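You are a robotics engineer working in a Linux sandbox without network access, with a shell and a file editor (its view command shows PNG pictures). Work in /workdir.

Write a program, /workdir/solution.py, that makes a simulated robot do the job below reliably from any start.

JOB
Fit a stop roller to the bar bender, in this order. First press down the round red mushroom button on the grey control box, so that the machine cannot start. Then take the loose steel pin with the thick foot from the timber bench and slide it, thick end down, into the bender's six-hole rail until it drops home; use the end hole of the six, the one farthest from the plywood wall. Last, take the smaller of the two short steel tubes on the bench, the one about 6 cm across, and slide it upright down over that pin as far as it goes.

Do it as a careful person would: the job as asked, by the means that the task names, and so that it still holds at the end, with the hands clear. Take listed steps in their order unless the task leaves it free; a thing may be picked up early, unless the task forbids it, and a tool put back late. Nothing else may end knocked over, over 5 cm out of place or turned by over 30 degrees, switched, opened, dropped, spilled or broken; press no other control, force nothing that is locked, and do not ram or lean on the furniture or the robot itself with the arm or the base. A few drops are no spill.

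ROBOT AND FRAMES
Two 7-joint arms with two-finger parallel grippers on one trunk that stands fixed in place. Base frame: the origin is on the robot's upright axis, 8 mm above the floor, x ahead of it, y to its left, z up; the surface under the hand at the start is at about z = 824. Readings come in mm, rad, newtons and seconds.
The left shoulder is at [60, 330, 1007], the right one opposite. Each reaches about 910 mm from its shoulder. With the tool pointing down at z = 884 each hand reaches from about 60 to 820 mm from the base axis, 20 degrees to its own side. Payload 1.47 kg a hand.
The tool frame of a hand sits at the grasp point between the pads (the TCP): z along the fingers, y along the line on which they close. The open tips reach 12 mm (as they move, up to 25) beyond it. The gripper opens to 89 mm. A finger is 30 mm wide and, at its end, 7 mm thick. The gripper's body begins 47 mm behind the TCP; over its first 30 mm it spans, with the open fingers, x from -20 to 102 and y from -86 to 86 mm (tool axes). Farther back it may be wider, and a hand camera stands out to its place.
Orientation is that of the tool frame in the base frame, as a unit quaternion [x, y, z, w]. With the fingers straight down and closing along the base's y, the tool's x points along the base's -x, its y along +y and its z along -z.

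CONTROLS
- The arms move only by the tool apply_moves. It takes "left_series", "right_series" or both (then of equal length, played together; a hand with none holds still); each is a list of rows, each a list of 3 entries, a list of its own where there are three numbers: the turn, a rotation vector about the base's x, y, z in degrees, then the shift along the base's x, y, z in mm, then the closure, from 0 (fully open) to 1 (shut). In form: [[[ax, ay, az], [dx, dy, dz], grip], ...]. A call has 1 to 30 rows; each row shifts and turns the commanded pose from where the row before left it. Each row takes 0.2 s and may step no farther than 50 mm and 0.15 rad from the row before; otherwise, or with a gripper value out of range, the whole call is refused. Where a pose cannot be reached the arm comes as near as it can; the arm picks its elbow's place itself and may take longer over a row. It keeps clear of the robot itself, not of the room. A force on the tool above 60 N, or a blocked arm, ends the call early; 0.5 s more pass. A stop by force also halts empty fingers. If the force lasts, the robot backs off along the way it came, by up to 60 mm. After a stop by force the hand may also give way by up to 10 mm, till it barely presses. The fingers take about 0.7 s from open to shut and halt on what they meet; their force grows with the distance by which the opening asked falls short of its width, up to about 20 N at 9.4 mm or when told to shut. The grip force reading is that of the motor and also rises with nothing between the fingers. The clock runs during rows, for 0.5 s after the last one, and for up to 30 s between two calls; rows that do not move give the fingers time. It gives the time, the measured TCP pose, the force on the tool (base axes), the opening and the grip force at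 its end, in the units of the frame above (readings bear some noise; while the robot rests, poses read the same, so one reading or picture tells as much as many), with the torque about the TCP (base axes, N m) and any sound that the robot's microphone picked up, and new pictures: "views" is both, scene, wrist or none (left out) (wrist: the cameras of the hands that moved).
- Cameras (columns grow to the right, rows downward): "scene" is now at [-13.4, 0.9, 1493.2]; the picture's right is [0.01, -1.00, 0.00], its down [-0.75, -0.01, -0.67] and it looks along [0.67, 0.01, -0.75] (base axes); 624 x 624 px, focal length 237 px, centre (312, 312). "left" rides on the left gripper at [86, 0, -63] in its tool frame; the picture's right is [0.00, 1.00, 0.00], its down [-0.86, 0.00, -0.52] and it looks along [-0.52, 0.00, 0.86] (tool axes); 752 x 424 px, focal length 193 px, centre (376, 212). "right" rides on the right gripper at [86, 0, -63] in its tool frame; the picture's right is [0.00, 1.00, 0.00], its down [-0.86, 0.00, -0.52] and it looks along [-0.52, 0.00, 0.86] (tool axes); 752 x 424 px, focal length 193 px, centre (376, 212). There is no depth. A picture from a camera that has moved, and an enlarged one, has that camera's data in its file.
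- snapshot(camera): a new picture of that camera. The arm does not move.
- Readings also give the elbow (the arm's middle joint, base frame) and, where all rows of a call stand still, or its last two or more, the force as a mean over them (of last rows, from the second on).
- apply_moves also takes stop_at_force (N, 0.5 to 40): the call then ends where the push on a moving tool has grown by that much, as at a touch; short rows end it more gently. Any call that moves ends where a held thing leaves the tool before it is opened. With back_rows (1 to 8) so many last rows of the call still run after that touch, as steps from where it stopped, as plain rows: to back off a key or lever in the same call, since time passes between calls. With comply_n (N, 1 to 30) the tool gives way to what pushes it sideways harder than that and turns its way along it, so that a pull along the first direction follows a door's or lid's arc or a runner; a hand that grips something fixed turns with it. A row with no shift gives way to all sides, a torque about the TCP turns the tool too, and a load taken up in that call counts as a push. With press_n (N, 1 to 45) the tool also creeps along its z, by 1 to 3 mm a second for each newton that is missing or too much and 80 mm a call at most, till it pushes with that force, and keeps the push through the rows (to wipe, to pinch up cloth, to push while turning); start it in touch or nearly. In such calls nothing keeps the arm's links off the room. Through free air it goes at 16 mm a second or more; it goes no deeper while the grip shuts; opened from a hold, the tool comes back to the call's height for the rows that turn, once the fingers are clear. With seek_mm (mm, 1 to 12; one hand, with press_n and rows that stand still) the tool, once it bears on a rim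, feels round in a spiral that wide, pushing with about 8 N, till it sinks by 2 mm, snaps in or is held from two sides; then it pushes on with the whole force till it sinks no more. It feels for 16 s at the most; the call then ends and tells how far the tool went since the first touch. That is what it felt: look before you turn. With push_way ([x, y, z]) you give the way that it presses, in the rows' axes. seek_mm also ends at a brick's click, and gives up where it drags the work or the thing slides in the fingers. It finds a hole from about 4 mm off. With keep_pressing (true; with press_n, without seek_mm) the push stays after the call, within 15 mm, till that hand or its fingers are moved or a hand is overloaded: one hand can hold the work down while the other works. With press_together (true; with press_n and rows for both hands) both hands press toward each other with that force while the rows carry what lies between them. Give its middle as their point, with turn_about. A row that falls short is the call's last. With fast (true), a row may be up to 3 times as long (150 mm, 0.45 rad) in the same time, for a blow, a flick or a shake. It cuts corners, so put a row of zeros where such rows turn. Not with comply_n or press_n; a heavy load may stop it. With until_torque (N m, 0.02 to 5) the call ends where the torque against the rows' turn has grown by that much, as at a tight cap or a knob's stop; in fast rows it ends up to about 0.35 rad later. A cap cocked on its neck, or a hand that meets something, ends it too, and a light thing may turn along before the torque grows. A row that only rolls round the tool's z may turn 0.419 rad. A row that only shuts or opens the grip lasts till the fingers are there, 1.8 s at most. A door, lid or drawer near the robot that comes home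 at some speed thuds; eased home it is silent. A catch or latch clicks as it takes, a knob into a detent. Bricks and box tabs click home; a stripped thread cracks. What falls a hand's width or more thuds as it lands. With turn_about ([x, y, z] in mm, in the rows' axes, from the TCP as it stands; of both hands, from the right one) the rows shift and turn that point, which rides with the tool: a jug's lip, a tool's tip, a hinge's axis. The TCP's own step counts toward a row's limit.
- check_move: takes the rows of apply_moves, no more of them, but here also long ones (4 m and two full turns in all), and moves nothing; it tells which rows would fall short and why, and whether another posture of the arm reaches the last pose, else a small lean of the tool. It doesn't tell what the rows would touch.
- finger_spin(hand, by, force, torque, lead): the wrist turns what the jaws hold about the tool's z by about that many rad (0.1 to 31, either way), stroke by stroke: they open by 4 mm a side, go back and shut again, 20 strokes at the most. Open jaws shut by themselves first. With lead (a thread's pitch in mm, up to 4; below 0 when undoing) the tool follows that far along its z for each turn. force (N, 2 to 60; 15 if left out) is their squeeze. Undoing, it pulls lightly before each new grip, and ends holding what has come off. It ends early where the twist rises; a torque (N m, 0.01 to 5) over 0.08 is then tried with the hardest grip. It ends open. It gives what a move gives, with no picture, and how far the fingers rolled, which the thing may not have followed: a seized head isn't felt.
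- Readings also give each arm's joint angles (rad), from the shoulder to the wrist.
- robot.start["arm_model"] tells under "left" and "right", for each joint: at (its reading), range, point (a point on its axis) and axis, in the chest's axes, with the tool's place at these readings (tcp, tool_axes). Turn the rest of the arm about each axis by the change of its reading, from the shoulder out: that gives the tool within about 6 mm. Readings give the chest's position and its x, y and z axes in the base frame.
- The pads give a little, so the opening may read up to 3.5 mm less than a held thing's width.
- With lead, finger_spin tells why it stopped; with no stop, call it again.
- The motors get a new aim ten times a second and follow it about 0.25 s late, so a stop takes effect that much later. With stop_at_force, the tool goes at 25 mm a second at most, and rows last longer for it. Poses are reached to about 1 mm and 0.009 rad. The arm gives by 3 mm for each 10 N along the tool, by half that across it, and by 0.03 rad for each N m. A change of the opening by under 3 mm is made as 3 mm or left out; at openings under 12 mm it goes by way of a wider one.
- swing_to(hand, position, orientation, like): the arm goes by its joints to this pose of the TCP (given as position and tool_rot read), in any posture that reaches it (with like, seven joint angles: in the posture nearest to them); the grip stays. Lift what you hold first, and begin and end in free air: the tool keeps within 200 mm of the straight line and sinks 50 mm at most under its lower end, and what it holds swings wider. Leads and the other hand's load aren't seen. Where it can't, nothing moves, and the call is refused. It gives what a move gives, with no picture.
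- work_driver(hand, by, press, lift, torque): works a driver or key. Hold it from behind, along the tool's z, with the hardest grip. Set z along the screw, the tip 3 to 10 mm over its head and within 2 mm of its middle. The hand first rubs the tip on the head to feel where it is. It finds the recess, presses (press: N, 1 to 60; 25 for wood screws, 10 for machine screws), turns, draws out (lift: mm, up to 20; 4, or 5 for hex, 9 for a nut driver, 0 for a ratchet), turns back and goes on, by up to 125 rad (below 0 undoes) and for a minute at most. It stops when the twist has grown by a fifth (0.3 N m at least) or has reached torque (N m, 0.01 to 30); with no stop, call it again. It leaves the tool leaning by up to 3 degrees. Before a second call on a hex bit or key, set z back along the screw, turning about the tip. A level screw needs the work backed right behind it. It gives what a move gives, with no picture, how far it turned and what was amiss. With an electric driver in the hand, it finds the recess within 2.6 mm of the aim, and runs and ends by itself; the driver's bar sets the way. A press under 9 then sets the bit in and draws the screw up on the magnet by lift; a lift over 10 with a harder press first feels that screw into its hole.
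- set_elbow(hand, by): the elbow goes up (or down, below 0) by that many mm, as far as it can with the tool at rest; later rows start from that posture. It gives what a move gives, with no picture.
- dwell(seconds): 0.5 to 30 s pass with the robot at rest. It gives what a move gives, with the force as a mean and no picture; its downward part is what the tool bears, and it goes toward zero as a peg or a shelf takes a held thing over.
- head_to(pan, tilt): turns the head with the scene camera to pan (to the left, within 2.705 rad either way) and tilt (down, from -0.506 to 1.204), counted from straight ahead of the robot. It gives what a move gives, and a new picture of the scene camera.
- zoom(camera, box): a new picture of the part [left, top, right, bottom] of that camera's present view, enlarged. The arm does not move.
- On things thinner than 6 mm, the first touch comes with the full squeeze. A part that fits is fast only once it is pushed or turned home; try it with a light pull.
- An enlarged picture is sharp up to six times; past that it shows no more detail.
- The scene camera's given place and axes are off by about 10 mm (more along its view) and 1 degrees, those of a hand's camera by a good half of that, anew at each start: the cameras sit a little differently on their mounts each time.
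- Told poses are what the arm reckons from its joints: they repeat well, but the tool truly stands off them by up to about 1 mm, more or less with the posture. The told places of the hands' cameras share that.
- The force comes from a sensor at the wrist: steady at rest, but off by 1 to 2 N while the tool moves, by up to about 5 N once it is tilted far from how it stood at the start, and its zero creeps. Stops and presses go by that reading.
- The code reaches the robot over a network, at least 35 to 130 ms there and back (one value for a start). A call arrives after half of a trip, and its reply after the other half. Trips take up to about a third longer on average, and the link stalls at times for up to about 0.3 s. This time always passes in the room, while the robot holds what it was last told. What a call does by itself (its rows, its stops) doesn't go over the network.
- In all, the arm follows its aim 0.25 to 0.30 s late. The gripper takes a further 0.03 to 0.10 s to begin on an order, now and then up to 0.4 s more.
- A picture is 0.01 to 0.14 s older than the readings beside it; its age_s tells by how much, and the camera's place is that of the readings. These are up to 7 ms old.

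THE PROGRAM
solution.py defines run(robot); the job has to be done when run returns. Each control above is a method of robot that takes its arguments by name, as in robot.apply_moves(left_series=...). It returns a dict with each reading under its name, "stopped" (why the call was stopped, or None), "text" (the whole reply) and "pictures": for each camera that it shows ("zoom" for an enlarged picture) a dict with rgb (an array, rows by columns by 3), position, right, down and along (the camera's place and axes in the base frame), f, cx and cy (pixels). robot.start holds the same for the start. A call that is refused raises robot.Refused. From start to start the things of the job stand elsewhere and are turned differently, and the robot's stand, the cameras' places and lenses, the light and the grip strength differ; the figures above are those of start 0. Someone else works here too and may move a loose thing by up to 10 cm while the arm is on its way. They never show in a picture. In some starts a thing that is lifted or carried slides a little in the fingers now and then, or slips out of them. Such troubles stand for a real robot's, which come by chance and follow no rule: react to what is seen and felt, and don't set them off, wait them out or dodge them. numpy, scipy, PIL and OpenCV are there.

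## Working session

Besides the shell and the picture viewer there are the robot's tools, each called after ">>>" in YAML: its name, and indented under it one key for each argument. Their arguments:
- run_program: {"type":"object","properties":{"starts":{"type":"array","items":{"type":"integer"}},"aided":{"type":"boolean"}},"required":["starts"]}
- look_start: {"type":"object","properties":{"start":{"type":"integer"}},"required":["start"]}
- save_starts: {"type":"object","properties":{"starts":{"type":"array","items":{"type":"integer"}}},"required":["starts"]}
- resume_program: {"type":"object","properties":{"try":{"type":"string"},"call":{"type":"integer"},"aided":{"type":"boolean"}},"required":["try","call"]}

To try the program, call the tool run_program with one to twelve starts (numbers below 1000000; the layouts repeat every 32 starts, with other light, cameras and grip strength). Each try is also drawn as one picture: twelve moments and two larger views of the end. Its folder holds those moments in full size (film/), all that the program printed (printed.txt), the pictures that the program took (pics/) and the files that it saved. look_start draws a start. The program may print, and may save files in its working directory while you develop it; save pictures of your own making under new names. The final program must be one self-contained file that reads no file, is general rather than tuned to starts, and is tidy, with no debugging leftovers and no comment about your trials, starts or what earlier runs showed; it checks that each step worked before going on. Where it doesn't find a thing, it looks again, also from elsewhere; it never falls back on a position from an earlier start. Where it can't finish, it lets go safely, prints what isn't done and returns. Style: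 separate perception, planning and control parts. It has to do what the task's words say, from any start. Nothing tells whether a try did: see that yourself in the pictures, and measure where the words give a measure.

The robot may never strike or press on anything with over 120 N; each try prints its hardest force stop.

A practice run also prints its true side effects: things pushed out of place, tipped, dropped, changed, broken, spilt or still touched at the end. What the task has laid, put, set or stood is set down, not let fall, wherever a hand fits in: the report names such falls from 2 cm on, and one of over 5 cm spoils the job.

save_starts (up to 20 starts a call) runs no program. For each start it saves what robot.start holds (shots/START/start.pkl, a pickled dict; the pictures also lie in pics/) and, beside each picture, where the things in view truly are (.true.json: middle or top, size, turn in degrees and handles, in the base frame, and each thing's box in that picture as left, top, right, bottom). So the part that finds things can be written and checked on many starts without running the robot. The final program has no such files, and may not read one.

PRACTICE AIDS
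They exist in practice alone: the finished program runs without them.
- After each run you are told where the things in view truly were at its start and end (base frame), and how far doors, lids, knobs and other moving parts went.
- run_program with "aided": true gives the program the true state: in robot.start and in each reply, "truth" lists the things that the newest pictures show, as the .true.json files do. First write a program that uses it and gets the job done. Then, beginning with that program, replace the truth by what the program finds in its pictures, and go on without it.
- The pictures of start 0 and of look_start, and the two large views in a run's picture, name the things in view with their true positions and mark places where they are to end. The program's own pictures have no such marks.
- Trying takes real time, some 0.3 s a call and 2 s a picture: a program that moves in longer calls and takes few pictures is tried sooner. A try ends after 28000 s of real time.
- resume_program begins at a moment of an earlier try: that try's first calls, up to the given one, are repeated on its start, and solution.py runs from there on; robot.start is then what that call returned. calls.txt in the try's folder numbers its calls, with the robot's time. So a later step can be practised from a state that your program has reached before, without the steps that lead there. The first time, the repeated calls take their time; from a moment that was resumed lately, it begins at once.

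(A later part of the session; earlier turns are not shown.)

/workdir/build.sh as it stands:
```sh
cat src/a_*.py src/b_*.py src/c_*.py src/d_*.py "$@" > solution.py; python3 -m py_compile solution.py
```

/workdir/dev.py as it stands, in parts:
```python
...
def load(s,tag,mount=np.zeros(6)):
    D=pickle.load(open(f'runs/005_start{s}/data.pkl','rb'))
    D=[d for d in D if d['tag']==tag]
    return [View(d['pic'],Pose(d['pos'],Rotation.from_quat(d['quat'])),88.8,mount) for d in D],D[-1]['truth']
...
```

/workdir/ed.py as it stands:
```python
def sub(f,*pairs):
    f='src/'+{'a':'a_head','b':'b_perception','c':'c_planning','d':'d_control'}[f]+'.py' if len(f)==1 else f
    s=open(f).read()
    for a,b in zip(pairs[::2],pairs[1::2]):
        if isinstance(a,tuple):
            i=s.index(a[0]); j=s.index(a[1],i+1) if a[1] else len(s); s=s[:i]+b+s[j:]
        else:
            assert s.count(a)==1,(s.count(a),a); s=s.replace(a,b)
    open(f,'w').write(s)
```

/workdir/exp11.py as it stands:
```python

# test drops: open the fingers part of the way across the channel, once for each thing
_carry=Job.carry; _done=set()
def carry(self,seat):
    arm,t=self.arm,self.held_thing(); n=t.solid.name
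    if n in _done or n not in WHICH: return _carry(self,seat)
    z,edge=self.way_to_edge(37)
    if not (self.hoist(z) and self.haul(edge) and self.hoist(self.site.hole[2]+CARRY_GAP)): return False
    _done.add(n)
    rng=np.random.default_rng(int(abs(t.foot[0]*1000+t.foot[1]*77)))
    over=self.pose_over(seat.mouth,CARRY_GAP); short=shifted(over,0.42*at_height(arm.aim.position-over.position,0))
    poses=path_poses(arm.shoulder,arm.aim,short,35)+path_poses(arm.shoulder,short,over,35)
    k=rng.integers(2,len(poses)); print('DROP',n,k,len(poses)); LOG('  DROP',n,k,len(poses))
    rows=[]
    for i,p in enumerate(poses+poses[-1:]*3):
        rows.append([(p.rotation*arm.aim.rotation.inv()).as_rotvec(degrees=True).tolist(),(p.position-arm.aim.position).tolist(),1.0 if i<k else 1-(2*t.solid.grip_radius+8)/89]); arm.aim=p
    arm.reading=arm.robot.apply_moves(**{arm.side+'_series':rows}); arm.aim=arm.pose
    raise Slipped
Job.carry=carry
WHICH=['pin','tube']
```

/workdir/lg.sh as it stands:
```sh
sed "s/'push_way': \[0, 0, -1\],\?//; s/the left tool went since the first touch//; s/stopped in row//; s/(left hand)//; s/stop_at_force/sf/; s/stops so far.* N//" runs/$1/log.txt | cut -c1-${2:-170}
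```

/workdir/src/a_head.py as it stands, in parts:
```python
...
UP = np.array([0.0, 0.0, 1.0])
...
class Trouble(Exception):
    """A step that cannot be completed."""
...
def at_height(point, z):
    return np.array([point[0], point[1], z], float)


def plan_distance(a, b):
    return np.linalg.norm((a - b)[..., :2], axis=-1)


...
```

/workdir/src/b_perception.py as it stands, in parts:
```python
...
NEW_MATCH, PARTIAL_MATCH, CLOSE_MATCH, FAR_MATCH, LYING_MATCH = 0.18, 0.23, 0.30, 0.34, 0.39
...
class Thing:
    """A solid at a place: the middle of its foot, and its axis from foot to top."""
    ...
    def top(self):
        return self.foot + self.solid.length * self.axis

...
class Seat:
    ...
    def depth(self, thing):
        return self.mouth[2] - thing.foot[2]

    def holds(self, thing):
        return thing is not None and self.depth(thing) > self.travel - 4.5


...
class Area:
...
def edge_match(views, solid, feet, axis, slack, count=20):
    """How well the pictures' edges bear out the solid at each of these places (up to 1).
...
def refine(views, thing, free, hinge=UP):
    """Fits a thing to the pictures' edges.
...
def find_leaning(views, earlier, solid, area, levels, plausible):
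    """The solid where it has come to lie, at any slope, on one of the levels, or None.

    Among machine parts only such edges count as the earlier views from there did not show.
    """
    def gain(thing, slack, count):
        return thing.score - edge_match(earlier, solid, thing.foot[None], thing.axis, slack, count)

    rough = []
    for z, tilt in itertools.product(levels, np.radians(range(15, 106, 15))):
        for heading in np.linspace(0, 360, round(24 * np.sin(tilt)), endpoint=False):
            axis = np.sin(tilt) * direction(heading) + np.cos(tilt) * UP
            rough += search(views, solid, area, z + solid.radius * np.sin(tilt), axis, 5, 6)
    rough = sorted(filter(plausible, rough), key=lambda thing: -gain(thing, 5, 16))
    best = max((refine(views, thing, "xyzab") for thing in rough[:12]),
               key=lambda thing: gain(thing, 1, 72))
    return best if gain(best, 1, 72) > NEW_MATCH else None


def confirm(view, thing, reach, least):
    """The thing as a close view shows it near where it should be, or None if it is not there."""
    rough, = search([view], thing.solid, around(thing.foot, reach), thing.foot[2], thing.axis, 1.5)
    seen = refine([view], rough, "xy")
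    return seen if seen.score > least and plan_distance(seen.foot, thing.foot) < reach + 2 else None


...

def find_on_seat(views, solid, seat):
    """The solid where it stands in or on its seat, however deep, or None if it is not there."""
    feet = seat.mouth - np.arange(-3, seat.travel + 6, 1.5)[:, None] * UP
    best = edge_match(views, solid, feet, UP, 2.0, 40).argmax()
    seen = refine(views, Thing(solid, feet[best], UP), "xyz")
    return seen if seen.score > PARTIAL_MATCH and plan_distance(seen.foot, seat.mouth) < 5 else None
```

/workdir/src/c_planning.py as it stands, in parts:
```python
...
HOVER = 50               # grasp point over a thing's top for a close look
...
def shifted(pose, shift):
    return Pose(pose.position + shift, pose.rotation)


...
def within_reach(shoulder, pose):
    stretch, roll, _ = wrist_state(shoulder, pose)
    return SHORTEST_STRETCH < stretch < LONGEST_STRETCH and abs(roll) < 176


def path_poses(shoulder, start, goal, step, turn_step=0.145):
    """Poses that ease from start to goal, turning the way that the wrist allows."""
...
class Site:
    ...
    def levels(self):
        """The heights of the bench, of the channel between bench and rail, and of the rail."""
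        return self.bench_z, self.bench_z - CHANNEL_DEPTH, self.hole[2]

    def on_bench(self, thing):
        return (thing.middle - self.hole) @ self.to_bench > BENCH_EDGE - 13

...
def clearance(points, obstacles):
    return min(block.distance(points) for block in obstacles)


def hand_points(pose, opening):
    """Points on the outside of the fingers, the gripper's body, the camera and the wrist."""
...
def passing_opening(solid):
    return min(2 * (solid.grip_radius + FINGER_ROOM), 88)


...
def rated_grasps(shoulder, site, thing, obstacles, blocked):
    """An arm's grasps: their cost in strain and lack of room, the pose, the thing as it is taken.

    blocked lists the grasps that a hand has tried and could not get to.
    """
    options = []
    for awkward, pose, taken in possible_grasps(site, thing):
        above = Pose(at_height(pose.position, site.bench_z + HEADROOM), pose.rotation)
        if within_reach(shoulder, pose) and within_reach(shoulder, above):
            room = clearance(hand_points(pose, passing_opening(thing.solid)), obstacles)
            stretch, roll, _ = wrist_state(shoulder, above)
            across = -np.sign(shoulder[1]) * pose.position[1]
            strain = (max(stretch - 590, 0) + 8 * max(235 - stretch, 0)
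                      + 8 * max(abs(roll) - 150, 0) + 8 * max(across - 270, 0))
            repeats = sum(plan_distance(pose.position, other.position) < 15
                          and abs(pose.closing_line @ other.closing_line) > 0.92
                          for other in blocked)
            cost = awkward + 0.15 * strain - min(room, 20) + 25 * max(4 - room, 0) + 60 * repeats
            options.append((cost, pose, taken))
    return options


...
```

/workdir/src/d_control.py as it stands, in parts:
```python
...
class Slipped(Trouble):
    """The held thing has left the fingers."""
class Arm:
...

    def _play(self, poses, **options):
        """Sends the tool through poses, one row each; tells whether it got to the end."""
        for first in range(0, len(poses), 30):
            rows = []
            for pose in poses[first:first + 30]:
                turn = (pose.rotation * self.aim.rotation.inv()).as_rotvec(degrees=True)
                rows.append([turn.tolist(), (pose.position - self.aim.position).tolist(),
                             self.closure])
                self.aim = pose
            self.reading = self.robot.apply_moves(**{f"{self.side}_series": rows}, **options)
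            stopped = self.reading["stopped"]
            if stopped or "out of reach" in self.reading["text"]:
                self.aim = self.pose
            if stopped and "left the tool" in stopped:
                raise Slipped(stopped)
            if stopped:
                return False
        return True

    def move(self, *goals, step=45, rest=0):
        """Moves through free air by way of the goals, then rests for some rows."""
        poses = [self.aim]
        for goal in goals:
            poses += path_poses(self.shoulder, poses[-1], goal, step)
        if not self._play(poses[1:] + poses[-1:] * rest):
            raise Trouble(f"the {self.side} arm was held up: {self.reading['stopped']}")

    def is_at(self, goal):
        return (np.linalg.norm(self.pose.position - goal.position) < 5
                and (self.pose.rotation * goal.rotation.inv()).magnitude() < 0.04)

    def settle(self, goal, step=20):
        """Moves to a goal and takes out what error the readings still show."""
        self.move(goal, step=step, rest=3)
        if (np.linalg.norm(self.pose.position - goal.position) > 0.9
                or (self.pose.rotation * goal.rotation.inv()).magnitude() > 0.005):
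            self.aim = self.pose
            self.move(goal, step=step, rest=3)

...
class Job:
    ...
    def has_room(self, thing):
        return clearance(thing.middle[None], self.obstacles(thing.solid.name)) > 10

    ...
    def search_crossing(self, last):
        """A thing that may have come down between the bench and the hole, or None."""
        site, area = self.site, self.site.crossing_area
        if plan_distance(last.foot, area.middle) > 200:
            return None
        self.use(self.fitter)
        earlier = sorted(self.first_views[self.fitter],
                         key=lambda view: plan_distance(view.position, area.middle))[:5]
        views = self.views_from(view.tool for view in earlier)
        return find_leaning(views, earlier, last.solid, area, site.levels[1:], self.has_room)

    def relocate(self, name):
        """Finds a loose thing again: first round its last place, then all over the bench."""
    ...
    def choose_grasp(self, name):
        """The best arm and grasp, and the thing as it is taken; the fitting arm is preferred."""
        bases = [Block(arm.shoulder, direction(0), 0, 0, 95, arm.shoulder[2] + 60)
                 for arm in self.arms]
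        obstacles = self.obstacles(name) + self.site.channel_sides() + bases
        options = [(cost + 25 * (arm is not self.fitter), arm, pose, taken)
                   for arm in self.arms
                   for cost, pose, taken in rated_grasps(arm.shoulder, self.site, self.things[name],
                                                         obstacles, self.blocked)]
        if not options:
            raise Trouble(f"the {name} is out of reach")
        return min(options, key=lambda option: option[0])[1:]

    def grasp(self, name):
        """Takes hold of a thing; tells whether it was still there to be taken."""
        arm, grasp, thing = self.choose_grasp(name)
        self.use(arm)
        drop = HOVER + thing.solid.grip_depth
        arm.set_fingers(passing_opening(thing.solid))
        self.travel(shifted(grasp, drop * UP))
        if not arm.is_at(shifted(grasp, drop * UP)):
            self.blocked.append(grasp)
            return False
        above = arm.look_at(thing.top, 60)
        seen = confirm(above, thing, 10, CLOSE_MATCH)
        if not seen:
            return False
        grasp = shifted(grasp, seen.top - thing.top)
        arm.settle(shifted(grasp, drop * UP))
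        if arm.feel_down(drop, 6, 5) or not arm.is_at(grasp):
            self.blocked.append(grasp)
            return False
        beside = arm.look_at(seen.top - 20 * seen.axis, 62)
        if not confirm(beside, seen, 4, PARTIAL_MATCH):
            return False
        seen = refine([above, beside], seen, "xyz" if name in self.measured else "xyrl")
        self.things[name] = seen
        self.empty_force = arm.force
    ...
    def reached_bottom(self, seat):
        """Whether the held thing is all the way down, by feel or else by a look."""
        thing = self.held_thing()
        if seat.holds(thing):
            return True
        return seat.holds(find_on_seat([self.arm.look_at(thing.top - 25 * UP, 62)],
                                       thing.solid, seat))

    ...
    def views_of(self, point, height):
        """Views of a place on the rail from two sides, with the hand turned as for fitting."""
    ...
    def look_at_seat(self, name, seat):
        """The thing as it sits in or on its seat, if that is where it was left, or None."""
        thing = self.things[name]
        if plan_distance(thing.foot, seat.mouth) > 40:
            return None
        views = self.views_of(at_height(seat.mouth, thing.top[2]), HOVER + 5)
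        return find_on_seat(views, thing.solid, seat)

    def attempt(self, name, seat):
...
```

>>> run_program:
  starts: [192,194,196,197,201,202,203,205]
  aided: true

```text
start 192: the program ran to its end; ended at 279 s after 114 calls; force stops 0; side effects: bush tipped; bush was dropped, not set down; picture: runs/050_start192/film.png
truly, at the start (base frame, mm): emergency stop middle [709.0, -284.0, 934.0], slid to 0.0 (shut 0.0, open 8.0); spare stop pin middle [473.0, -70.0, 883.0], turned -52.0 degrees; first pin rail hole top [491.0, 355.0, 792.0], turned 4.0 degrees; small roller bush middle [349.0, -87.0, 852.0], turned -23.0 degrees
truly, at the end (base frame, mm): emergency stop middle [709.0, -284.0, 926.0], slid to 8.0 (shut 0.0, open 8.0); spare stop pin middle [491.0, 355.0, 851.0], turned -33.0 degrees; first pin rail hole top [491.0, 355.0, 792.0], turned 4.0 degrees; small roller bush middle [551.0, 280.0, 809.0], turned -125.0 degrees; large open stirrup leg middle [346.0, 524.0, 883.0], turned to 0.0 degrees (shut 0.0, open 50.0); large open stirrup leg middle [346.0, 525.0, 871.0], turned to 0.0 degrees (shut 0.0, open 50.0); rusty large open stirrup leg middle [347.0, 522.0, 859.0], turned to 0.0 degrees (shut 0.0, open 50.0); large open stirrup leg middle [346.0, 525.0, 847.0], turned to -0.0 degrees (shut 0.0, open 50.0); lump of scale middle [328.0, 616.0, 781.0], turned 5.0 degrees; lump of scale middle [324.0, 584.0, 781.0], turned 99.0 degrees; lump of scale middle [335.0, 553.0, 781.0], turned 134.0 degrees; lump of scale middle [328.0, 521.0, 782.0], turned 156.0 degrees; lump of scale middle [337.0, 488.0, 781.0], turned -20.0 degrees
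truly, parts that move: emergency stop slides from 0 (shut) to 8 (open) mm: 0 at the start, 0 to 8 on the way, 8 at the end; large open stirrup leg turns from 0 (shut) to 50 (open) degrees: 0 at the start, 0 to 0 on the way, 0 at the end; large open stirrup leg turns from 0 (shut) to 50 (open) degrees: 0 at the start, 0 to 0 on the way, 0 at the end; rusty large open stirrup leg turns from 0 (shut) to 50 (open) degrees: 0 at the start, 0 to 0 on the way, 0 at the end; large open stirrup leg turns from 0 (shut) to 50 (open) degrees: -0 at the start, -0 to -0 on the way, -0 at the end; bending disc turns from 0 (shut) to 180 (open) degrees: 47.5 at the start, 47.5 to 47.5 on the way, 47.5 at the end; large open stirrup inner bend turns from 0 (shut) to 50 (open) degrees: 0 at the start, 0 to 0 on the way, 0 at the end; large open stirrup inner bend turns from 0 (shut) to 50 (open) degrees: 0 at the start, 0 to 0 on the way, 0 at the end
DROP pin 5 9
The pin slipped out of the fingers; looking for it.
The pin is home, 49 mm down.
DROP tube 4 10
The tube slipped out of the fingers; looking for it.
The tube is home, 69 mm down.

start 194: the program ran to its end; ended at 329 s after 115 calls; force stops 0; side effects: none; picture: runs/050_start194/film.png
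truly, at the start (base frame, mm): emergency stop middle [712.0, -277.0, 937.0], slid to 0.0 (shut 0.0, open 8.0); spare stop pin middle [376.0, 98.0, 887.0], turned 140.0 degrees; first pin rail hole top [511.0, 368.0, 795.0], turned 2.0 degrees; small roller bush middle [488.0, -189.0, 854.0], turned 20.0 degrees
truly, at the end (base frame, mm): emergency stop middle [712.0, -277.0, 929.0], slid to 8.0 (shut 0.0, open 8.0); spare stop pin middle [458.0, 299.0, 804.0], turned -99.0 degrees; first pin rail hole top [511.0, 368.0, 795.0], turned 2.0 degrees; small roller bush middle [488.0, -189.0, 854.0], turned 20.0 degrees; large open stirrup leg middle [371.0, 541.0, 887.0], turned to 0.0 degrees (shut 0.0, open 50.0); large open stirrup leg middle [371.0, 542.0, 875.0], turned to 0.0 degrees (shut 0.0, open 50.0); rusty large open stirrup leg middle [372.0, 539.0, 863.0], turned to 0.0 degrees (shut 0.0, open 50.0); large open stirrup leg middle [371.0, 542.0, 851.0], turned to -0.0 degrees (shut 0.0, open 50.0); lump of scale middle [351.0, 600.0, 785.0], turned -83.0 degrees; lump of scale middle [356.0, 633.0, 784.0], turned 3.0 degrees; lump of scale middle [361.0, 570.0, 784.0], turned 132.0 degrees; lump of scale middle [353.0, 538.0, 786.0], turned 154.0 degrees; lump of scale middle [361.0, 506.0, 785.0], turned 159.0 degrees
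truly, parts that move: emergency stop slides from 0 (shut) to 8 (open) mm: 0 at the start, 0 to 8 on the way, 8 at the end; large open stirrup leg turns from 0 (shut) to 50 (open) degrees: 0 at the start, 0 to 0 on the way, 0 at the end; large open stirrup leg turns from 0 (shut) to 50 (open) degrees: 0 at the start, 0 to 0 on the way, 0 at the end; rusty large open stirrup leg turns from 0 (shut) to 50 (open) degrees: 0 at the start, 0 to 0 on the way, 0 at the end; large open stirrup leg turns from 0 (shut) to 50 (open) degrees: -0 at the start, -0 to -0 on the way, -0 at the end; bending disc turns from 0 (shut) to 180 (open) degrees: 47.5 at the start, 47.5 to 47.5 on the way, 47.5 at the end; large open stirrup inner bend turns from 0 (shut) to 50 (open) degrees: 0 at the start, 0 to 0 on the way, 0 at the end; large open stirrup inner bend turns from 0 (shut) to 50 (open) degrees: 0 at the start, 0 to 0 on the way, 0 at the end
DROP pin 9 10
The pin slipped out of the fingers; looking for it.
The pin has fallen over; standing it up.
The pin slipped out of the fingers; looking for it.
Not done: fit the pin, fit the tube (the pin is out of reach).

start 196: the program ran to its end; ended at 322 s after 156 calls; force stops 0; side effects: bush was dropped, not set down; picture: runs/050_start196/film.png
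truly, at the start (base frame, mm): emergency stop middle [770.0, -291.0, 950.0], slid to 0.0 (shut 0.0, open 8.0); spare stop pin middle [658.0, -7.0, 900.0], turned -55.0 degrees; first pin rail hole top [529.0, 340.0, 808.0], turned 6.0 degrees; small roller bush middle [426.0, -148.0, 867.0], turned -104.0 degrees
truly, at the end (base frame, mm): emergency stop middle [770.0, -291.0, 942.0], slid to 8.0 (shut 0.0, open 8.0); spare stop pin middle [530.0, 340.0, 868.0], turned -40.0 degrees; first pin rail hole top [529.0, 340.0, 808.0], turned 6.0 degrees; small roller bush middle [530.0, 338.0, 893.0], turned -123.0 degrees; large open stirrup leg middle [379.0, 504.0, 899.0], turned to 0.0 degrees (shut 0.0, open 50.0); large open stirrup leg middle [379.0, 504.0, 887.0], turned to 0.0 degrees (shut 0.0, open 50.0); rusty large open stirrup leg middle [379.0, 502.0, 875.0], turned to 0.0 degrees (shut 0.0, open 50.0); large open stirrup leg middle [379.0, 505.0, 863.0], turned to -0.0 degrees (shut 0.0, open 50.0); lump of scale middle [358.0, 595.0, 798.0], turned 7.0 degrees; lump of scale middle [355.0, 563.0, 798.0], turned 101.0 degrees; lump of scale middle [367.0, 533.0, 797.0], turned 136.0 degrees; lump of scale middle [370.0, 468.0, 797.0], turned 162.0 degrees
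truly, parts that move: emergency stop slides from 0 (shut) to 8 (open) mm: 0 at the start, 0 to 8 on the way, 8 at the end; large open stirrup leg turns from 0 (shut) to 50 (open) degrees: 0 at the start, 0 to 0 on the way, 0 at the end; large open stirrup leg turns from 0 (shut) to 50 (open) degrees: 0 at the start, 0 to 0 on the way, 0 at the end; rusty large open stirrup leg turns from 0 (shut) to 50 (open) degrees: 0 at the start, 0 to 0 on the way, 0 at the end; large open stirrup leg turns from 0 (shut) to 50 (open) degrees: -0 at the start, -0 to -0 on the way, -0 at the end; large open stirrup inner bend turns from 0 (shut) to 50 (open) degrees: 0 at the start, 0 to 0 on the way, 0 at the end; large open stirrup inner bend turns from 0 (shut) to 50 (open) degrees: 0 at the start, 0 to 0 on the way, 0 at the end; rusty large open stirrup inner bend turns from 0 (shut) to 50 (open) degrees: 0 at the start, 0 to 0 on the way, 0 at the end
The pin slid in the fingers; taking it afresh.
The pin slid in the fingers; taking it afresh.
DROP pin 5 9
The pin slipped out of the fingers; looking for it.
The pin is home, 49 mm down.
DROP tube 9 10
The tube slipped out of the fingers; looking for it.
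The tube is home, 62 mm down.

start 197: the program ran to its end; ended at 352 s after 122 calls; force stops 0; side effects: none; picture: runs/050_start197/film.png
truly, at the start (base frame, mm): emergency stop middle [727.0, -289.0, 936.0], slid to 0.0 (shut 0.0, open 8.0); spare stop pin middle [679.0, 10.0, 886.0], turned 121.0 degrees; first pin rail hole top [512.0, 350.0, 794.0], turned 4.0 degrees; small roller bush middle [442.0, -113.0, 853.0], turned -69.0 degrees
truly, at the end (base frame, mm): emergency stop middle [727.0, -289.0, 928.0], slid to 8.0 (shut 0.0, open 8.0); spare stop pin middle [474.0, 261.0, 802.0], turned 78.0 degrees; small roller bush middle [442.0, -113.0, 853.0], turned -69.0 degrees; large open stirrup leg middle [368.0, 520.0, 884.0], turned to 0.0 degrees (shut 0.0, open 50.0); large open stirrup leg middle [367.0, 520.0, 872.0], turned to 0.0 degrees (shut 0.0, open 50.0); rusty large open stirrup leg middle [368.0, 518.0, 860.0], turned to 0.0 degrees (shut 0.0, open 50.0); large open stirrup leg middle [367.0, 521.0, 848.0], turned to -0.0 degrees (shut 0.0, open 50.0); lump of scale middle [350.0, 612.0, 783.0], turned 5.0 degrees; lump of scale middle [346.0, 580.0, 783.0], turned 98.0 degrees; lump of scale middle [357.0, 549.0, 782.0], turned 134.0 degrees
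truly, parts that move: emergency stop slides from 0 (shut) to 8 (open) mm: 0 at the start, 0 to 8 on the way, 8 at the end; large open stirrup leg turns from 0 (shut) to 50 (open) degrees: 0 at the start, 0 to 0 on the way, 0 at the end; large open stirrup leg turns from 0 (shut) to 50 (open) degrees: 0 at the start, 0 to 0 on the way, 0 at the end; rusty large open stirrup leg turns from 0 (shut) to 50 (open) degrees: 0 at the start, 0 to 0 on the way, 0 at the end; large open stirrup leg turns from 0 (shut) to 50 (open) degrees: -0 at the start, -0 to -0 on the way, -0 at the end; bending disc turns from 0 (shut) to 180 (open) degrees: 47.5 at the start, 47.5 to 47.5 on the way, 47.5 at the end; large open stirrup inner bend turns from 0 (shut) to 50 (open) degrees: 0 at the start, 0 to 0 on the way, 0 at the end; large open stirrup inner bend turns from 0 (shut) to 50 (open) degrees: 0 at the start, 0 to 0 on the way, 0 at the end
DROP pin 4 9
The pin slipped out of the fingers; looking for it.
Not done: fit the pin, fit the tube (row 1 steps farther than a row can; nothing moved).

start 201: the program ran to its end; ended at 402 s after 168 calls; force stops 0; side effects: none; picture: runs/050_start201/film.png
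truly, at the start (base frame, mm): emergency stop middle [734.0, -283.0, 939.0], slid to 0.0 (shut 0.0, open 8.0); spare stop pin middle [589.0, 5.0, 889.0], turned 88.0 degrees; first pin rail hole top [485.0, 345.0, 797.0], turned 7.0 degrees; small roller bush middle [437.0, -60.0, 857.0], turned -5.0 degrees
truly, at the end (base frame, mm): emergency stop middle [734.0, -283.0, 931.0], slid to 8.0 (shut 0.0, open 8.0); spare stop pin middle [483.0, 344.0, 857.0], turned -31.0 degrees; first pin rail hole top [485.0, 345.0, 797.0], turned 7.0 degrees; small roller bush middle [484.0, 343.0, 883.0], turned -25.0 degrees; large open stirrup leg middle [331.0, 506.0, 888.0], turned to 0.0 degrees (shut 0.0, open 50.0); large open stirrup leg middle [331.0, 507.0, 876.0], turned to 0.0 degrees (shut 0.0, open 50.0); rusty large open stirrup leg middle [332.0, 505.0, 864.0], turned to 0.0 degrees (shut 0.0, open 50.0); large open stirrup leg middle [332.0, 507.0, 852.0], turned to -0.0 degrees (shut 0.0, open 50.0); lump of scale middle [309.0, 597.0, 786.0], turned 8.0 degrees; lump of scale middle [307.0, 565.0, 787.0], turned 102.0 degrees; lump of scale middle [320.0, 535.0, 786.0], turned 137.0 degrees; lump of scale middle [324.0, 470.0, 786.0], turned 163.0 degrees
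truly, parts that move: emergency stop slides from 0 (shut) to 8 (open) mm: 0 at the start, 0 to 8 on the way, 8 at the end; large open stirrup leg turns from 0 (shut) to 50 (open) degrees: 0 at the start, 0 to 0 on the way, 0 at the end; large open stirrup leg turns from 0 (shut) to 50 (open) degrees: 0 at the start, 0 to 0 on the way, 0 at the end; rusty large open stirrup leg turns from 0 (shut) to 50 (open) degrees: 0 at the start, 0 to 0 on the way, 0 at the end; large open stirrup leg turns from 0 (shut) to 50 (open) degrees: -0 at the start, -0 to -0 on the way, -0 at the end; bending disc turns from 0 (shut) to 180 (open) degrees: 47.5 at the start, 47.5 to 47.5 on the way, 47.5 at the end; large open stirrup inner bend turns from 0 (shut) to 50 (open) degrees: 0 at the start, 0 to 0 on the way, 0 at the end; large open stirrup inner bend turns from 0 (shut) to 50 (open) degrees: 0 at the start, 0 to 0 on the way, 0 at the end
DROP pin 3 9
The pin slipped out of the fingers; looking for it.
The pin has fallen over; standing it up.
The pin slid in the fingers; taking it afresh.
The pin is home, 50 mm down.
DROP tube 9 10
The tube slipped out of the fingers; looking for it.
The tube is home, 62 mm down.

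start 202: the program ran to its end; ended at 345 s after 104 calls; force stops 0; side effects: spare pin on the floor; picture: runs/050_start202/film.png
truly, at the start (base frame, mm): emergency stop middle [731.0, -262.0, 943.0], slid to 0.0 (shut 0.0, open 8.0); spare stop pin middle [367.0, 166.0, 893.0], turned -136.0 degrees; first pin rail hole top [543.0, 386.0, 801.0], turned 1.0 degrees; small roller bush middle [462.0, -28.0, 862.0], turned -126.0 degrees; return key middle [666.0, -263.0, 925.0], slid to -0.0 (shut 0.0, open 5.0)
truly, at the end (base frame, mm): emergency stop middle [731.0, -262.0, 935.0], slid to 8.0 (shut 0.0, open 8.0); spare stop pin middle [19.0, 292.0, 25.0], turned 56.0 degrees; first pin rail hole top [543.0, 386.0, 801.0], turned 1.0 degrees; small roller bush middle [462.0, -28.0, 862.0], turned -126.0 degrees; large open stirrup leg middle [406.0, 562.0, 892.0], turned to 0.0 degrees (shut 0.0, open 50.0); large open stirrup leg middle [407.0, 564.0, 880.0], turned to 0.0 degrees (shut 0.0, open 50.0); rusty large open stirrup leg middle [407.0, 560.0, 868.0], turned to 0.0 degrees (shut 0.0, open 50.0); large open stirrup leg middle [406.0, 563.0, 856.0], turned to -0.0 degrees (shut 0.0, open 50.0); lump of scale middle [387.0, 623.0, 791.0], turned 96.0 degrees; lump of scale middle [392.0, 655.0, 790.0], turned 2.0 degrees; lump of scale middle [397.0, 591.0, 790.0], turned 131.0 degrees
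truly, parts that move: emergency stop slides from 0 (shut) to 8 (open) mm: 0 at the start, 0 to 8 on the way, 8 at the end; return key slides from 0 (shut) to 5 (open) mm: -0 at the start, -0 to -0 on the way, -0 at the end; large open stirrup leg turns from 0 (shut) to 50 (open) degrees: -0 at the start, -0 to -0 on the way, -0 at the end; large open stirrup leg turns from 0 (shut) to 50 (open) degrees: 0 at the start, 0 to 0 on the way, 0 at the end; rusty large open stirrup leg turns from 0 (shut) to 50 (open) degrees: 0 at the start, 0 to 0 on the way, 0 at the end; large open stirrup leg turns from 0 (shut) to 50 (open) degrees: -0 at the start, -0 to -0 on the way, -0 at the end; large open stirrup inner bend turns from 0 (shut) to 50 (open) degrees: 0 at the start, 0 to 0 on the way, 0 at the end; large open stirrup inner bend turns from 0 (shut) to 50 (open) degrees: 0 at the start, 0 to 0 on the way, 0 at the end
DROP pin 4 10
The pin slipped out of the fingers; looking for it.
Not done: fit the pin, fit the tube (the pin was not found where it can be taken).

start 203: the program ran to its end; ended at 259 s after 112 calls; force stops 0; side effects: bush tipped; bush was dropped, not set down; picture: runs/050_start203/film.png
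truly, at the start (base frame, mm): emergency stop middle [749.0, -254.0, 936.0], slid to 0.0 (shut 0.0, open 8.0); spare stop pin middle [659.0, 147.0, 886.0], turned -108.0 degrees; first pin rail hole top [541.0, 388.0, 794.0], turned 3.0 degrees; small roller bush middle [621.0, 32.0, 855.0], turned 35.0 degrees
truly, at the end (base frame, mm): emergency stop middle [749.0, -254.0, 928.0], slid to 8.0 (shut 0.0, open 8.0); spare stop pin middle [542.0, 388.0, 854.0], turned -64.0 degrees; first pin rail hole top [541.0, 388.0, 794.0], turned 3.0 degrees; small roller bush middle [711.0, 177.0, 855.0], turned -178.0 degrees; large open stirrup leg middle [398.0, 559.0, 882.0], turned to 0.0 degrees (shut 0.0, open 50.0); large open stirrup leg middle [398.0, 560.0, 870.0], turned to -0.0 degrees (shut 0.0, open 50.0); rusty large open stirrup leg middle [399.0, 558.0, 858.0], turned to -0.0 degrees (shut 0.0, open 50.0); large open stirrup leg middle [398.0, 560.0, 846.0], turned to -0.0 degrees (shut 0.0, open 50.0); lump of scale middle [377.0, 620.0, 784.0], turned 98.0 degrees; lump of scale middle [382.0, 652.0, 783.0], turned 4.0 degrees; lump of scale middle [388.0, 589.0, 783.0], turned 133.0 degrees; lump of scale middle [388.0, 524.0, 783.0], turned 160.0 degrees
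truly, parts that move: emergency stop slides from 0 (shut) to 8 (open) mm: 0 at the start, 0 to 8 on the way, 8 at the end; large open stirrup leg turns from 0 (shut) to 50 (open) degrees: 0 at the start, 0 to 0 on the way, 0 at the end; large open stirrup leg turns from 0 (shut) to 50 (open) degrees: -0 at the start, -0 to -0 on the way, -0 at the end; rusty large open stirrup leg turns from 0 (shut) to 50 (open) degrees: -0 at the start, -0 to -0 on the way, -0 at the end; large open stirrup leg turns from 0 (shut) to 50 (open) degrees: -0 at the start, -0 to -0 on the way, -0 at the end; large open stirrup inner bend turns from 0 (shut) to 50 (open) degrees: 0 at the start, 0 to 0 on the way, 0 at the end; large open stirrup inner bend turns from 0 (shut) to 50 (open) degrees: 0 at the start, 0 to 0 on the way, 0 at the end; rusty large open stirrup inner bend turns from 0 (shut) to 50 (open) degrees: 0 at the start, 0 to 0 on the way, 0 at the end
DROP pin 6 9
The pin slipped out of the fingers; looking for it.
The pin is home, 50 mm down.
DROP tube 3 10
The tube slipped out of the fingers; looking for it.
The tube is home, 67 mm down.

start 205: the program ran to its end; ended at 1164 s after 396 calls; force stops 1, the hardest at 69 N; side effects: bush tipped; picture: runs/050_start205/film.png
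truly, at the start (base frame, mm): emergency stop middle [764.0, -254.0, 941.0], slid to 0.0 (shut 0.0, open 8.0); spare stop pin middle [551.0, -59.0, 891.0], turned 69.0 degrees; first pin rail hole top [522.0, 376.0, 799.0], turned 6.0 degrees; small roller bush middle [426.0, -100.0, 861.0], turned 138.0 degrees
truly, at the end (base frame, mm): emergency stop middle [764.0, -254.0, 933.0], slid to 8.0 (shut 0.0, open 8.0); spare stop pin middle [523.0, 376.0, 859.0], turned -62.0 degrees; first pin rail hole top [522.0, 376.0, 799.0], turned 6.0 degrees; small roller bush middle [554.0, 151.0, 864.0], turned -155.0 degrees; large open stirrup leg middle [371.0, 539.0, 890.0], turned to 0.0 degrees (shut 0.0, open 50.0); large open stirrup leg middle [371.0, 540.0, 878.0], turned to 0.0 degrees (shut 0.0, open 50.0); rusty large open stirrup leg middle [372.0, 537.0, 866.0], turned to 0.0 degrees (shut 0.0, open 50.0); large open stirrup leg middle [371.0, 540.0, 854.0], turned to -0.0 degrees (shut 0.0, open 50.0); lump of scale middle [349.0, 630.0, 788.0], turned 7.0 degrees; lump of scale middle [347.0, 598.0, 789.0], turned 101.0 degrees; lump of scale middle [359.0, 568.0, 788.0], turned 136.0 degrees
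truly, parts that move: emergency stop slides from 0 (shut) to 8 (open) mm: 0 at the start, 0 to 8 on the way, 8 at the end; large open stirrup leg turns from 0 (shut) to 50 (open) degrees: 0 at the start, 0 to 0 on the way, 0 at the end; large open stirrup leg turns from 0 (shut) to 50 (open) degrees: 0 at the start, 0 to 0 on the way, 0 at the end; rusty large open stirrup leg turns from 0 (shut) to 50 (open) degrees: 0 at the start, 0 to 0 on the way, 0 at the end; large open stirrup leg turns from 0 (shut) to 50 (open) degrees: -0 at the start, -0 to -0 on the way, -0 at the end; large open stirrup inner bend turns from 0 (shut) to 50 (open) degrees: 0 at the start, 0 to 0 on the way, 0 at the end; large open stirrup inner bend turns from 0 (shut) to 50 (open) degrees: 0 at the start, 0 to 0 on the way, 0 at the end; rusty large open stirrup inner bend turns from 0 (shut) to 50 (open) degrees: 0 at the start, 0 to 0 on the way, 0 at the end
The pin slid in the fingers; taking it afresh.
The pin slid in the fingers; taking it afresh.
DROP pin 8 9
The pin slipped out of the fingers; looking for it.
The pin has fallen over; standing it up.
The pin is home, 50 mm down.
The tube slid in the fingers; taking it afresh.
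DROP tube 2 10
The tube slipped out of the fingers; looking for it.
Not done: fit the tube (the left arm was held up: stopped in row 2 (left hand): the force on the tool passed its limit at 69 N (the readings are from after the stop); the commanded pose is now the measured one).
```

```bash
cd /workdir && grep -h "find_on_seat <tube" runs/050_start{192,203}/log.txt; grep -h "find_on_seat <" runs/04[89]*/log.txt | sed 's/.*<\([a-z]*\).* s\(0...\)>/\1 \2/' | sort | tr '\n' ' '; echo; echo 197; sh lg.sh 050_start197 170 | sed -n '/DROP/,$p' | grep -v "^[0-9]* [0-9.]* l  \[" | awk '!s[substr($0,4)]++' | tail -12;  sh lg.sh 050_start197 170 | tail -5; echo 194;  sh lg.sh 050_start194 170 | sed -n '/DROP/,$p' | sed -n '/find_leaning/,$p' | head -24
```

```text
  = find_on_seat <tube foot[486.5 355.7 842.9] top[486.5 355.7 899.4] ax[  0   0 100] D64.2 s0.23>
  = find_on_seat <tube foot[540.6 389.1 845.8] top[540.6 389.1 905.3] ax[  0   0 100] D62.0 s0.25>
pin 0.38 pin 0.39 pin 0.43 pin 0.43 pin 0.43 pin 0.44 pin 0.44 pin 0.45 pin 0.45 pin 0.45 pin 0.45 pin 0.46 pin 0.46 pin 0.47 pin 0.48 pin 0.48 pin 0.48 pin 0.48 pin 0.49 pin 0.50 pin 0.50 pin 0.51 pin 0.51 tube 0.44 tube 0.47 tube 0.48 tube 0.51 tube 0.51 tube 0.51 tube 0.53 tube 0.53 tube 0.53 tube 0.54 tube 0.54 tube 0.55 tube 0.55 tube 0.55 tube 0.56 tube 0.56 tube 0.57 tube 0.57 tube 0.57 tube 0.58 tube 0.59 tube 0.60 tube 0.61 
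197
102 271.6 l {'swing': array([ -14.,   21.,   -8.,   69.,   29.,   99., -109.])} [600.3, 399.6, 1110.2] F [0.2, 1.1, -0.1] w 88.9
  = find_leaning <pin foot[531.8 251.1 800.3] top[413.6 273.2 802.3] ax[-98  18   2] D47.9 s0.34>
  = relocate <pin foot[531.8 251.1 800.3] top[413.6 273.2 802.3] ax[-98  18   2] D47.9 s0.34>
  = choose_grasp right <pose [438.2 268.6 809.9] h169 l-25> <pin foot[531.8 251.1 800.3] top[413.6 273.2 802.3] ax[-98  18   2] D47.9 s0.34>
114 334.3 r  [406.4, 106.7, 1033.2] F [1.0, 0.5, -0.3] w 63.8
115 337.9 r  [438.4, 268.4, 885.0] F [0.9, 1.1, -1.5] w 63.8
  = confirm <pin foot[533.  250.5 800.3] top[414.8 272.6 802.3] ax[-98  18   2] D47.9 s0.43>
117 340.1 r  [439.2, 267.8, 885.3] F [0.9, 1.0, -1.6] w 63.8
118 342.2 r {'sf': 6} [439.5, 267.6, 857.9] F [0.8, 0.5, -1.5] w 63.8  8 (right hand): touch
119 344.3 r  [438.9, 267.7, 999.6] F [0.8, 0.8, -1.0] w 88.9
120 345.7 r  [437.9, 265.0, 1001.2] F [1.2, 0.9, -1.0] w 88.9 right hand out of reach, approached as far as the arm can: row 4 (row 4: the arm is stretched; short by 2.0 
121 351.8 r  [226.8, -598.2, 1149.5] F [-0.5, -0.5, -0.1] w 88.9
118 342.2 r {'sf': 6} [439.5, 267.6, 857.9] F [0.8, 0.5, -1.5] w 63.8  8 (right hand): touch
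  = grasp False
119 344.3 r  [438.9, 267.7, 999.6] F [0.8, 0.8, -1.0] w 88.9
120 345.7 r  [437.9, 265.0, 1001.2] F [1.2, 0.9, -1.0] w 88.9 right hand out of reach, approached as far as the arm can: row 4 (row 4: the arm is stretched; short by 2.0 
121 351.8 r  [226.8, -598.2, 1149.5] F [-0.5, -0.5, -0.1] w 88.9
194
  = find_leaning <pin foot[522.5 354.1 872.5] top[617.  427.6 867.4] ax[79 61 -4] D48.1 s0.50>
  = relocate <pin foot[522.5 354.1 872.5] top[617.  427.6 867.4] ax[79 61 -4] D48.1 s0.50>
  = choose_grasp left <pose [597.3 412.2 876.4] h38 l-9> <pin foot[522.5 354.1 872.5] top[617.  427.6 867.4] ax[79 61 -4] D48.1 s0.50>
83 237.9 l  [596.7, 412.5, 950.3] F [0.1, -0.2, 0.3] w 63.6
84 zoom pin[571.0, 390.0, 868.0]t92 bush[488.0, -189.0, 854.0]t0
  = confirm <pin foot[524.1 354.7 872.5] top[618.6 428.1 867.4] ax[79 61 -4] D48.1 s0.43>
85 239.6 l  [598.3, 413.1, 950.6] F [0.0, -0.3, 0.3] w 63.9
86 241.1 l  [599.2, 412.9, 951.6] F [-0.2, -0.2, 0.1] w 63.6
87 244.9 l {'sf': 6} [598.5, 412.4, 876.1] F [0.0, -0.3, 0.2] w 63.6
88 zoom pin[571.0, 390.0, 868.0]t92 bush[488.0, -189.0, 854.0]t0
  = confirm <pin foot[524.8 355.2 872.5] top[619.3 428.7 867.4] ax[79 61 -4] D48.1 s0.35>
89 247.4 l  [598.7, 412.2, 876.6] F [0.0, -0.1, 0.4] w 39.6
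  = grasp True
90 250.6 l  [578.8, 396.5, 965.2] F [0.0, -0.3, 0.7] w 0.0  14 : the held thing left the tool; the commanded pose is now the measured one
91 252.5 l  [579.2, 396.4, 964.8] F [-0.1, -0.3, 0.3] w 60.0
92 254.5 l  [578.5, 396.4, 1040.1] F [0.1, -0.2, 0.0] w 60.0
  = let_go None
93 259.3 l  [551.9, 411.8, 1010.0] F [0.7, -0.5, 0.1] w 60.0
94 zoom pin[458.0, 299.0, 804.0]t90 bush[488.0, -189.0, 854.0]t0
95 260.8 l  [511.4, 368.0, 1009.2] F [0.5, -0.4, 0.2] w 60.0
96 zoom pin[458.0, 299.0, 804.0]t90 bush[488.0, -189.0, 854.0]t0
  = find_on_seat None
97 263.2 l  [562.3, 359.7, 1034.1] F [0.5, -0.4, 0.1] w 88.7
98 zoom pin[458.0, 299.0, 804.0]t90 bush[488.0, -189.0, 854.0]t0
```

```bash
cd /workdir && sh lg.sh 050_start205 210 | sed -n '/DROP tube/,$p' > /tmp/l205; grep -o "bush.*" /tmp/l205 | uniq | tr '\n' ' '; echo; grep -E "find_l[a-z]* <|find_standing <|choose_grasp|confirm|'sf'|passed its" /tmp/l205 | sed 's/<tube foot\[[^]]*\]//' | cut -c1-130 | head -14; echo ...; grep -B5 "passed its" /tmp/l205 | cut -c1-170
```

```text
bush[554.0, 151.0, 864.0]t90 
  = find_leaning  top[575.8 137.9 859.5] ax[ 54 -82 -19] D67.1 s0.31>
  = choose_grasp left <pose [556.6 167.3 864.7] h123 l-25>  top[543.2 187.8 870.9] ax[-54  82  19] D67.1 s0.31>
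  = confirm None
  = find_leaning  top[546.  155.7 845. ] ax[-82 -46  34] D67.1 s0.28>
  = choose_grasp left <pose [566.5 167.3 835.2] h-151 l-9>  top[546.  155.7 845. ] ax[-82 -46  34] D67.1 s0.28>
  = confirm None
  = find_leaning  top[507.2 254.5 810.6] ax[-50  86  -5] D67.1 s0.22>
  = choose_grasp left <pose [519.8 232.9 810.2] h120 l-25>  top[507.2 254.5 810.6] ax[-50  86  -5] D67.1 s0.22>
  = confirm None
  = find_leaning  top[525.6 185.2 889.9] ax[ 53 -78  34] D67.1 s0.15>
  = choose_grasp left <pose [512.4 204.7 880. ] h-56 l-25>  top[525.6 185.2 889.9] ax[ 53 -78  34] D67.1 s0.15>
  = confirm None
  = find_leaning  top[545.6 155.9 842.5] ax[-85 -45  28] D67.1 s0.28>
  = choose_grasp left <pose [566.8 167.1 834. ] h-152 l-9>  top[545.6 155.9 842.5] ax[-85 -45  28] D67.1 s0.28>
...
```

```bash
cd /workdir && grep -n -B6 "69 N\|limit" runs/050_start205/log.txt | cut -c1-200 | head -12; python3 - <<'EOF'
import pickle
R=pickle.load(open('runs/050_start197/rec.pkl','rb'))
n,k,r=R[120]; print(len(k['right_series']), r['stopped'], [l for l in r['text'].split('\n') if 'reach' in l], r['right_joint angles'])
EOF
grep -c "out of reach" runs/04[89]*/log.txt | grep -v ":0"
```

```text
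519-390 zoom pin[521.0, 375.0, 859.0]t0 bush[554.0, 151.0, 864.0]t90
520-  = confirm None
521-  = grasp False
522-391 1153.7 l  [555.9, 419.3, 921.9] F [0.4, -0.3, 1.2] w 88.5
523-392 1156.7 l  [575.4, 405.5, 928.3] F [38.7, -26.6, 8.0] w 86.1
524-393 zoom pin[520.0, 377.0, 860.0]t3 bush[554.0, 151.0, 864.0]t90
525:394 1157.9 l  [567.2, 396.5, 932.2] F [3.4, -6.3, 4.9] w 83.1 stops so far: 1, the hardest at 69 N stopped in row 2 (left hand): the force on the tool passed its limit at 69 N (the readings are fr
526:395 1159.4 l  [568.9, 401.0, 1005.1] F [0.3, -0.4, 1.2] w 87.6 stops so far: 1, the hardest at 69 N
527:396 1163.7 l  [261.5, 645.2, 1180.1] F [0.4, -0.3, 1.4] w 87.6 stops so far: 1, the hardest at 69 N
30 None ['right hand out of reach, approached as far as the arm can: row 4 (row 4: the arm is stretched; short by 2.0 mm and 0.052 rad)'] [1.107, 1.103, 0.255, 0.312, -0.632, 1.693, -1.702]
```

```bash
cd /workdir && python3 - <<'EOF'
from ed import sub
sub('b',
"        return thing is not None and self.depth(thing) > self.travel - 4.5\n",
"        return thing is not None and -4.5 < self.depth(thing) - self.travel < 7\n",
("def find_on_seat(", None), '''def find_on_seat(views, solid, seat, least):
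    """The solid where it stands in or on its seat, however deep, or None if it is not there."""
    feet = seat.mouth - np.arange(-3, seat.travel + 6, 1.5)[:, None] * UP
    best = edge_match(views, solid, feet, UP, 2.0, 40).argmax()
    seen = refine(views, Thing(solid, feet[best], UP), "xyz")
    return seen if seen.score > least and plan_distance(seen.foot, seat.mouth) < 5 else None
''',
("    best = max((refine(views, thing, \"xyzab\")", "def confirm(view"), '''    found = filter(plausible, (refine(views, thing, "xyzab") for thing in rough[:12]))
    best = max((thing for thing in found if thing.score > CLOSE_MATCH), default=None,
               key=lambda thing: gain(thing, 1, 72))
    return best if best and gain(best, 1, 72) > NEW_MATCH else None


''')
sub('c',
"""        if within_reach(shoulder, pose) and within_reach(shoulder, above):
            room = clearance(hand_points(pose, passing_opening(thing.solid)), obstacles)
""", """        room = clearance(hand_points(pose, passing_opening(thing.solid)), obstacles)
        if room > -10 and within_reach(shoulder, pose) and within_reach(shoulder, above):
""")
sub('d',
("    def _play(self", "    def move(self"), '''    def _send(self, poses, options):
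        """One call of up to 30 rows; tells whether it ended at a row that fell short."""
        rows = [[(pose.rotation * last.rotation.inv()).as_rotvec(degrees=True).tolist(),
                 (pose.position - last.position).tolist(), self.closure]
                for last, pose in zip([self.aim] + poses, poses)]
        self.reading = self.robot.apply_moves(**{f"{self.side}_series": rows}, **options)
        stopped, short = self.reading["stopped"], "out of reach" in self.reading["text"]
        self.aim = self.pose if stopped or short else poses[-1]
        if stopped and "left the tool" in stopped:
            raise Slipped(stopped)
        return short

    def _play(self, poses, **options):
        """Sends the tool through poses, as near as it gets; tells whether nothing stopped it."""
        shortfalls = 0
        while poses and shortfalls < 4:
            short = self._send(poses[:30], options)
            if self.reading["stopped"]:
                return False
            done = 1 + np.argmin([self.miss(pose) for pose in poses[:30]]) if short else 30
            poses = poses[done:]
            if short and poses:
                shortfalls += 1
                poses[:1] = path_poses(self.shoulder, self.aim, poses[0], 20)
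        return True

''',
("    def is_at(self", "    def settle("), '''    def miss(self, goal):
        """How far the tool is from a goal; its turn counts as the shift of a point 125 mm off."""
        return max(np.linalg.norm(self.pose.position - goal.position),
                   125 * (self.pose.rotation * goal.rotation.inv()).magnitude())

''',
"if not arm.is_at(shifted(grasp, drop * UP)):", "if arm.miss(shifted(grasp, drop * UP)) > 5:",
"or not arm.is_at(grasp):", "or arm.miss(grasp) > 5:",
"""        return find_leaning(views, earlier, last.solid, area, site.levels[1:], self.has_room)
""", """        return find_leaning(views, earlier, last.solid, area, site.levels[1:],
                            lambda thing: self.has_room(thing) and not site.on_bench(thing))
""",
"""                                       thing.solid, seat))""", """                                       thing.solid, seat, PARTIAL_MATCH))""",
"""        views = self.views_of(at_height(seat.mouth, thing.top[2]), HOVER + 5)
        return find_on_seat(views, thing.solid, seat)
""", """        views = self.views_of(at_height(seat.mouth, max(thing.top[2], seat.mouth[2])), HOVER + 5)
        return find_on_seat(views, thing.solid, seat, CLOSE_MATCH)
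""",
'''raise Trouble(f"the {name} is out of reach")''', '''raise Trouble(f"neither hand can get at the {name}")''')
EOF
sh build.sh devwrap.py exp11.py; awk 'length>100 {print FILENAME": "FNR}' src/*.py; grep -n "is_at" src/*.py; sh lg.sh 050_start203 150 | sed -n '/DROP pin/,/DROP tube/p' | grep -E "zoom|find_st|choose" | awk '!s[substr($0,4)]++' | head -8; grep -h "find_on_seat <" runs/0[234]*/log.txt | sed 's/.*<\([a-z]*\).* s\(0...\)>/\2 \1/' | sort | head -12 | tr '\n' ' '
```

```text
62 zoom pin[571.0, 327.0, 839.0]t0 bush[621.0, 32.0, 855.0]t0
  = find_standing <pin foot[571.8 327.7 777.6] top[571.8 327.7 896.6] ax[  0   0 100] D48.2 s0.45>
  = choose_grasp left <pose [571.8 327.7 871.6] h-87 l25> <pin foot[571.8 327.7 777.6] top[571.8 327.7 896.6] ax[  0   0 100] D48.2 s0.45>
78 zoom pin[571.0, 328.0, 921.0]t0 bush[621.0, 32.0, 855.0]t0
80 zoom pin[540.0, 388.0, 920.0]t0 bush[621.0, 32.0, 855.0]t0
88 zoom pin[542.0, 388.0, 854.0]t0 bush[621.0, 32.0, 855.0]t0
  = choose_grasp left <pose [621.1  31.8 865.3] h-42 l25> <tube foot[621.1  31.8 825.6] top[621.1  31.8 884.3] ax[  0   0 100] D61.6 s0.47>
100 zoom pin[542.0, 388.0, 854.0]t0 bush[621.0, 31.0, 872.0]t0
0.31 tube 0.35 pin 0.38 pin 0.38 tube 0.39 pin 0.41 pin 0.41 pin 0.41 pin 0.42 pin 0.42 pin 0.42 pin 0.42 tube 
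```

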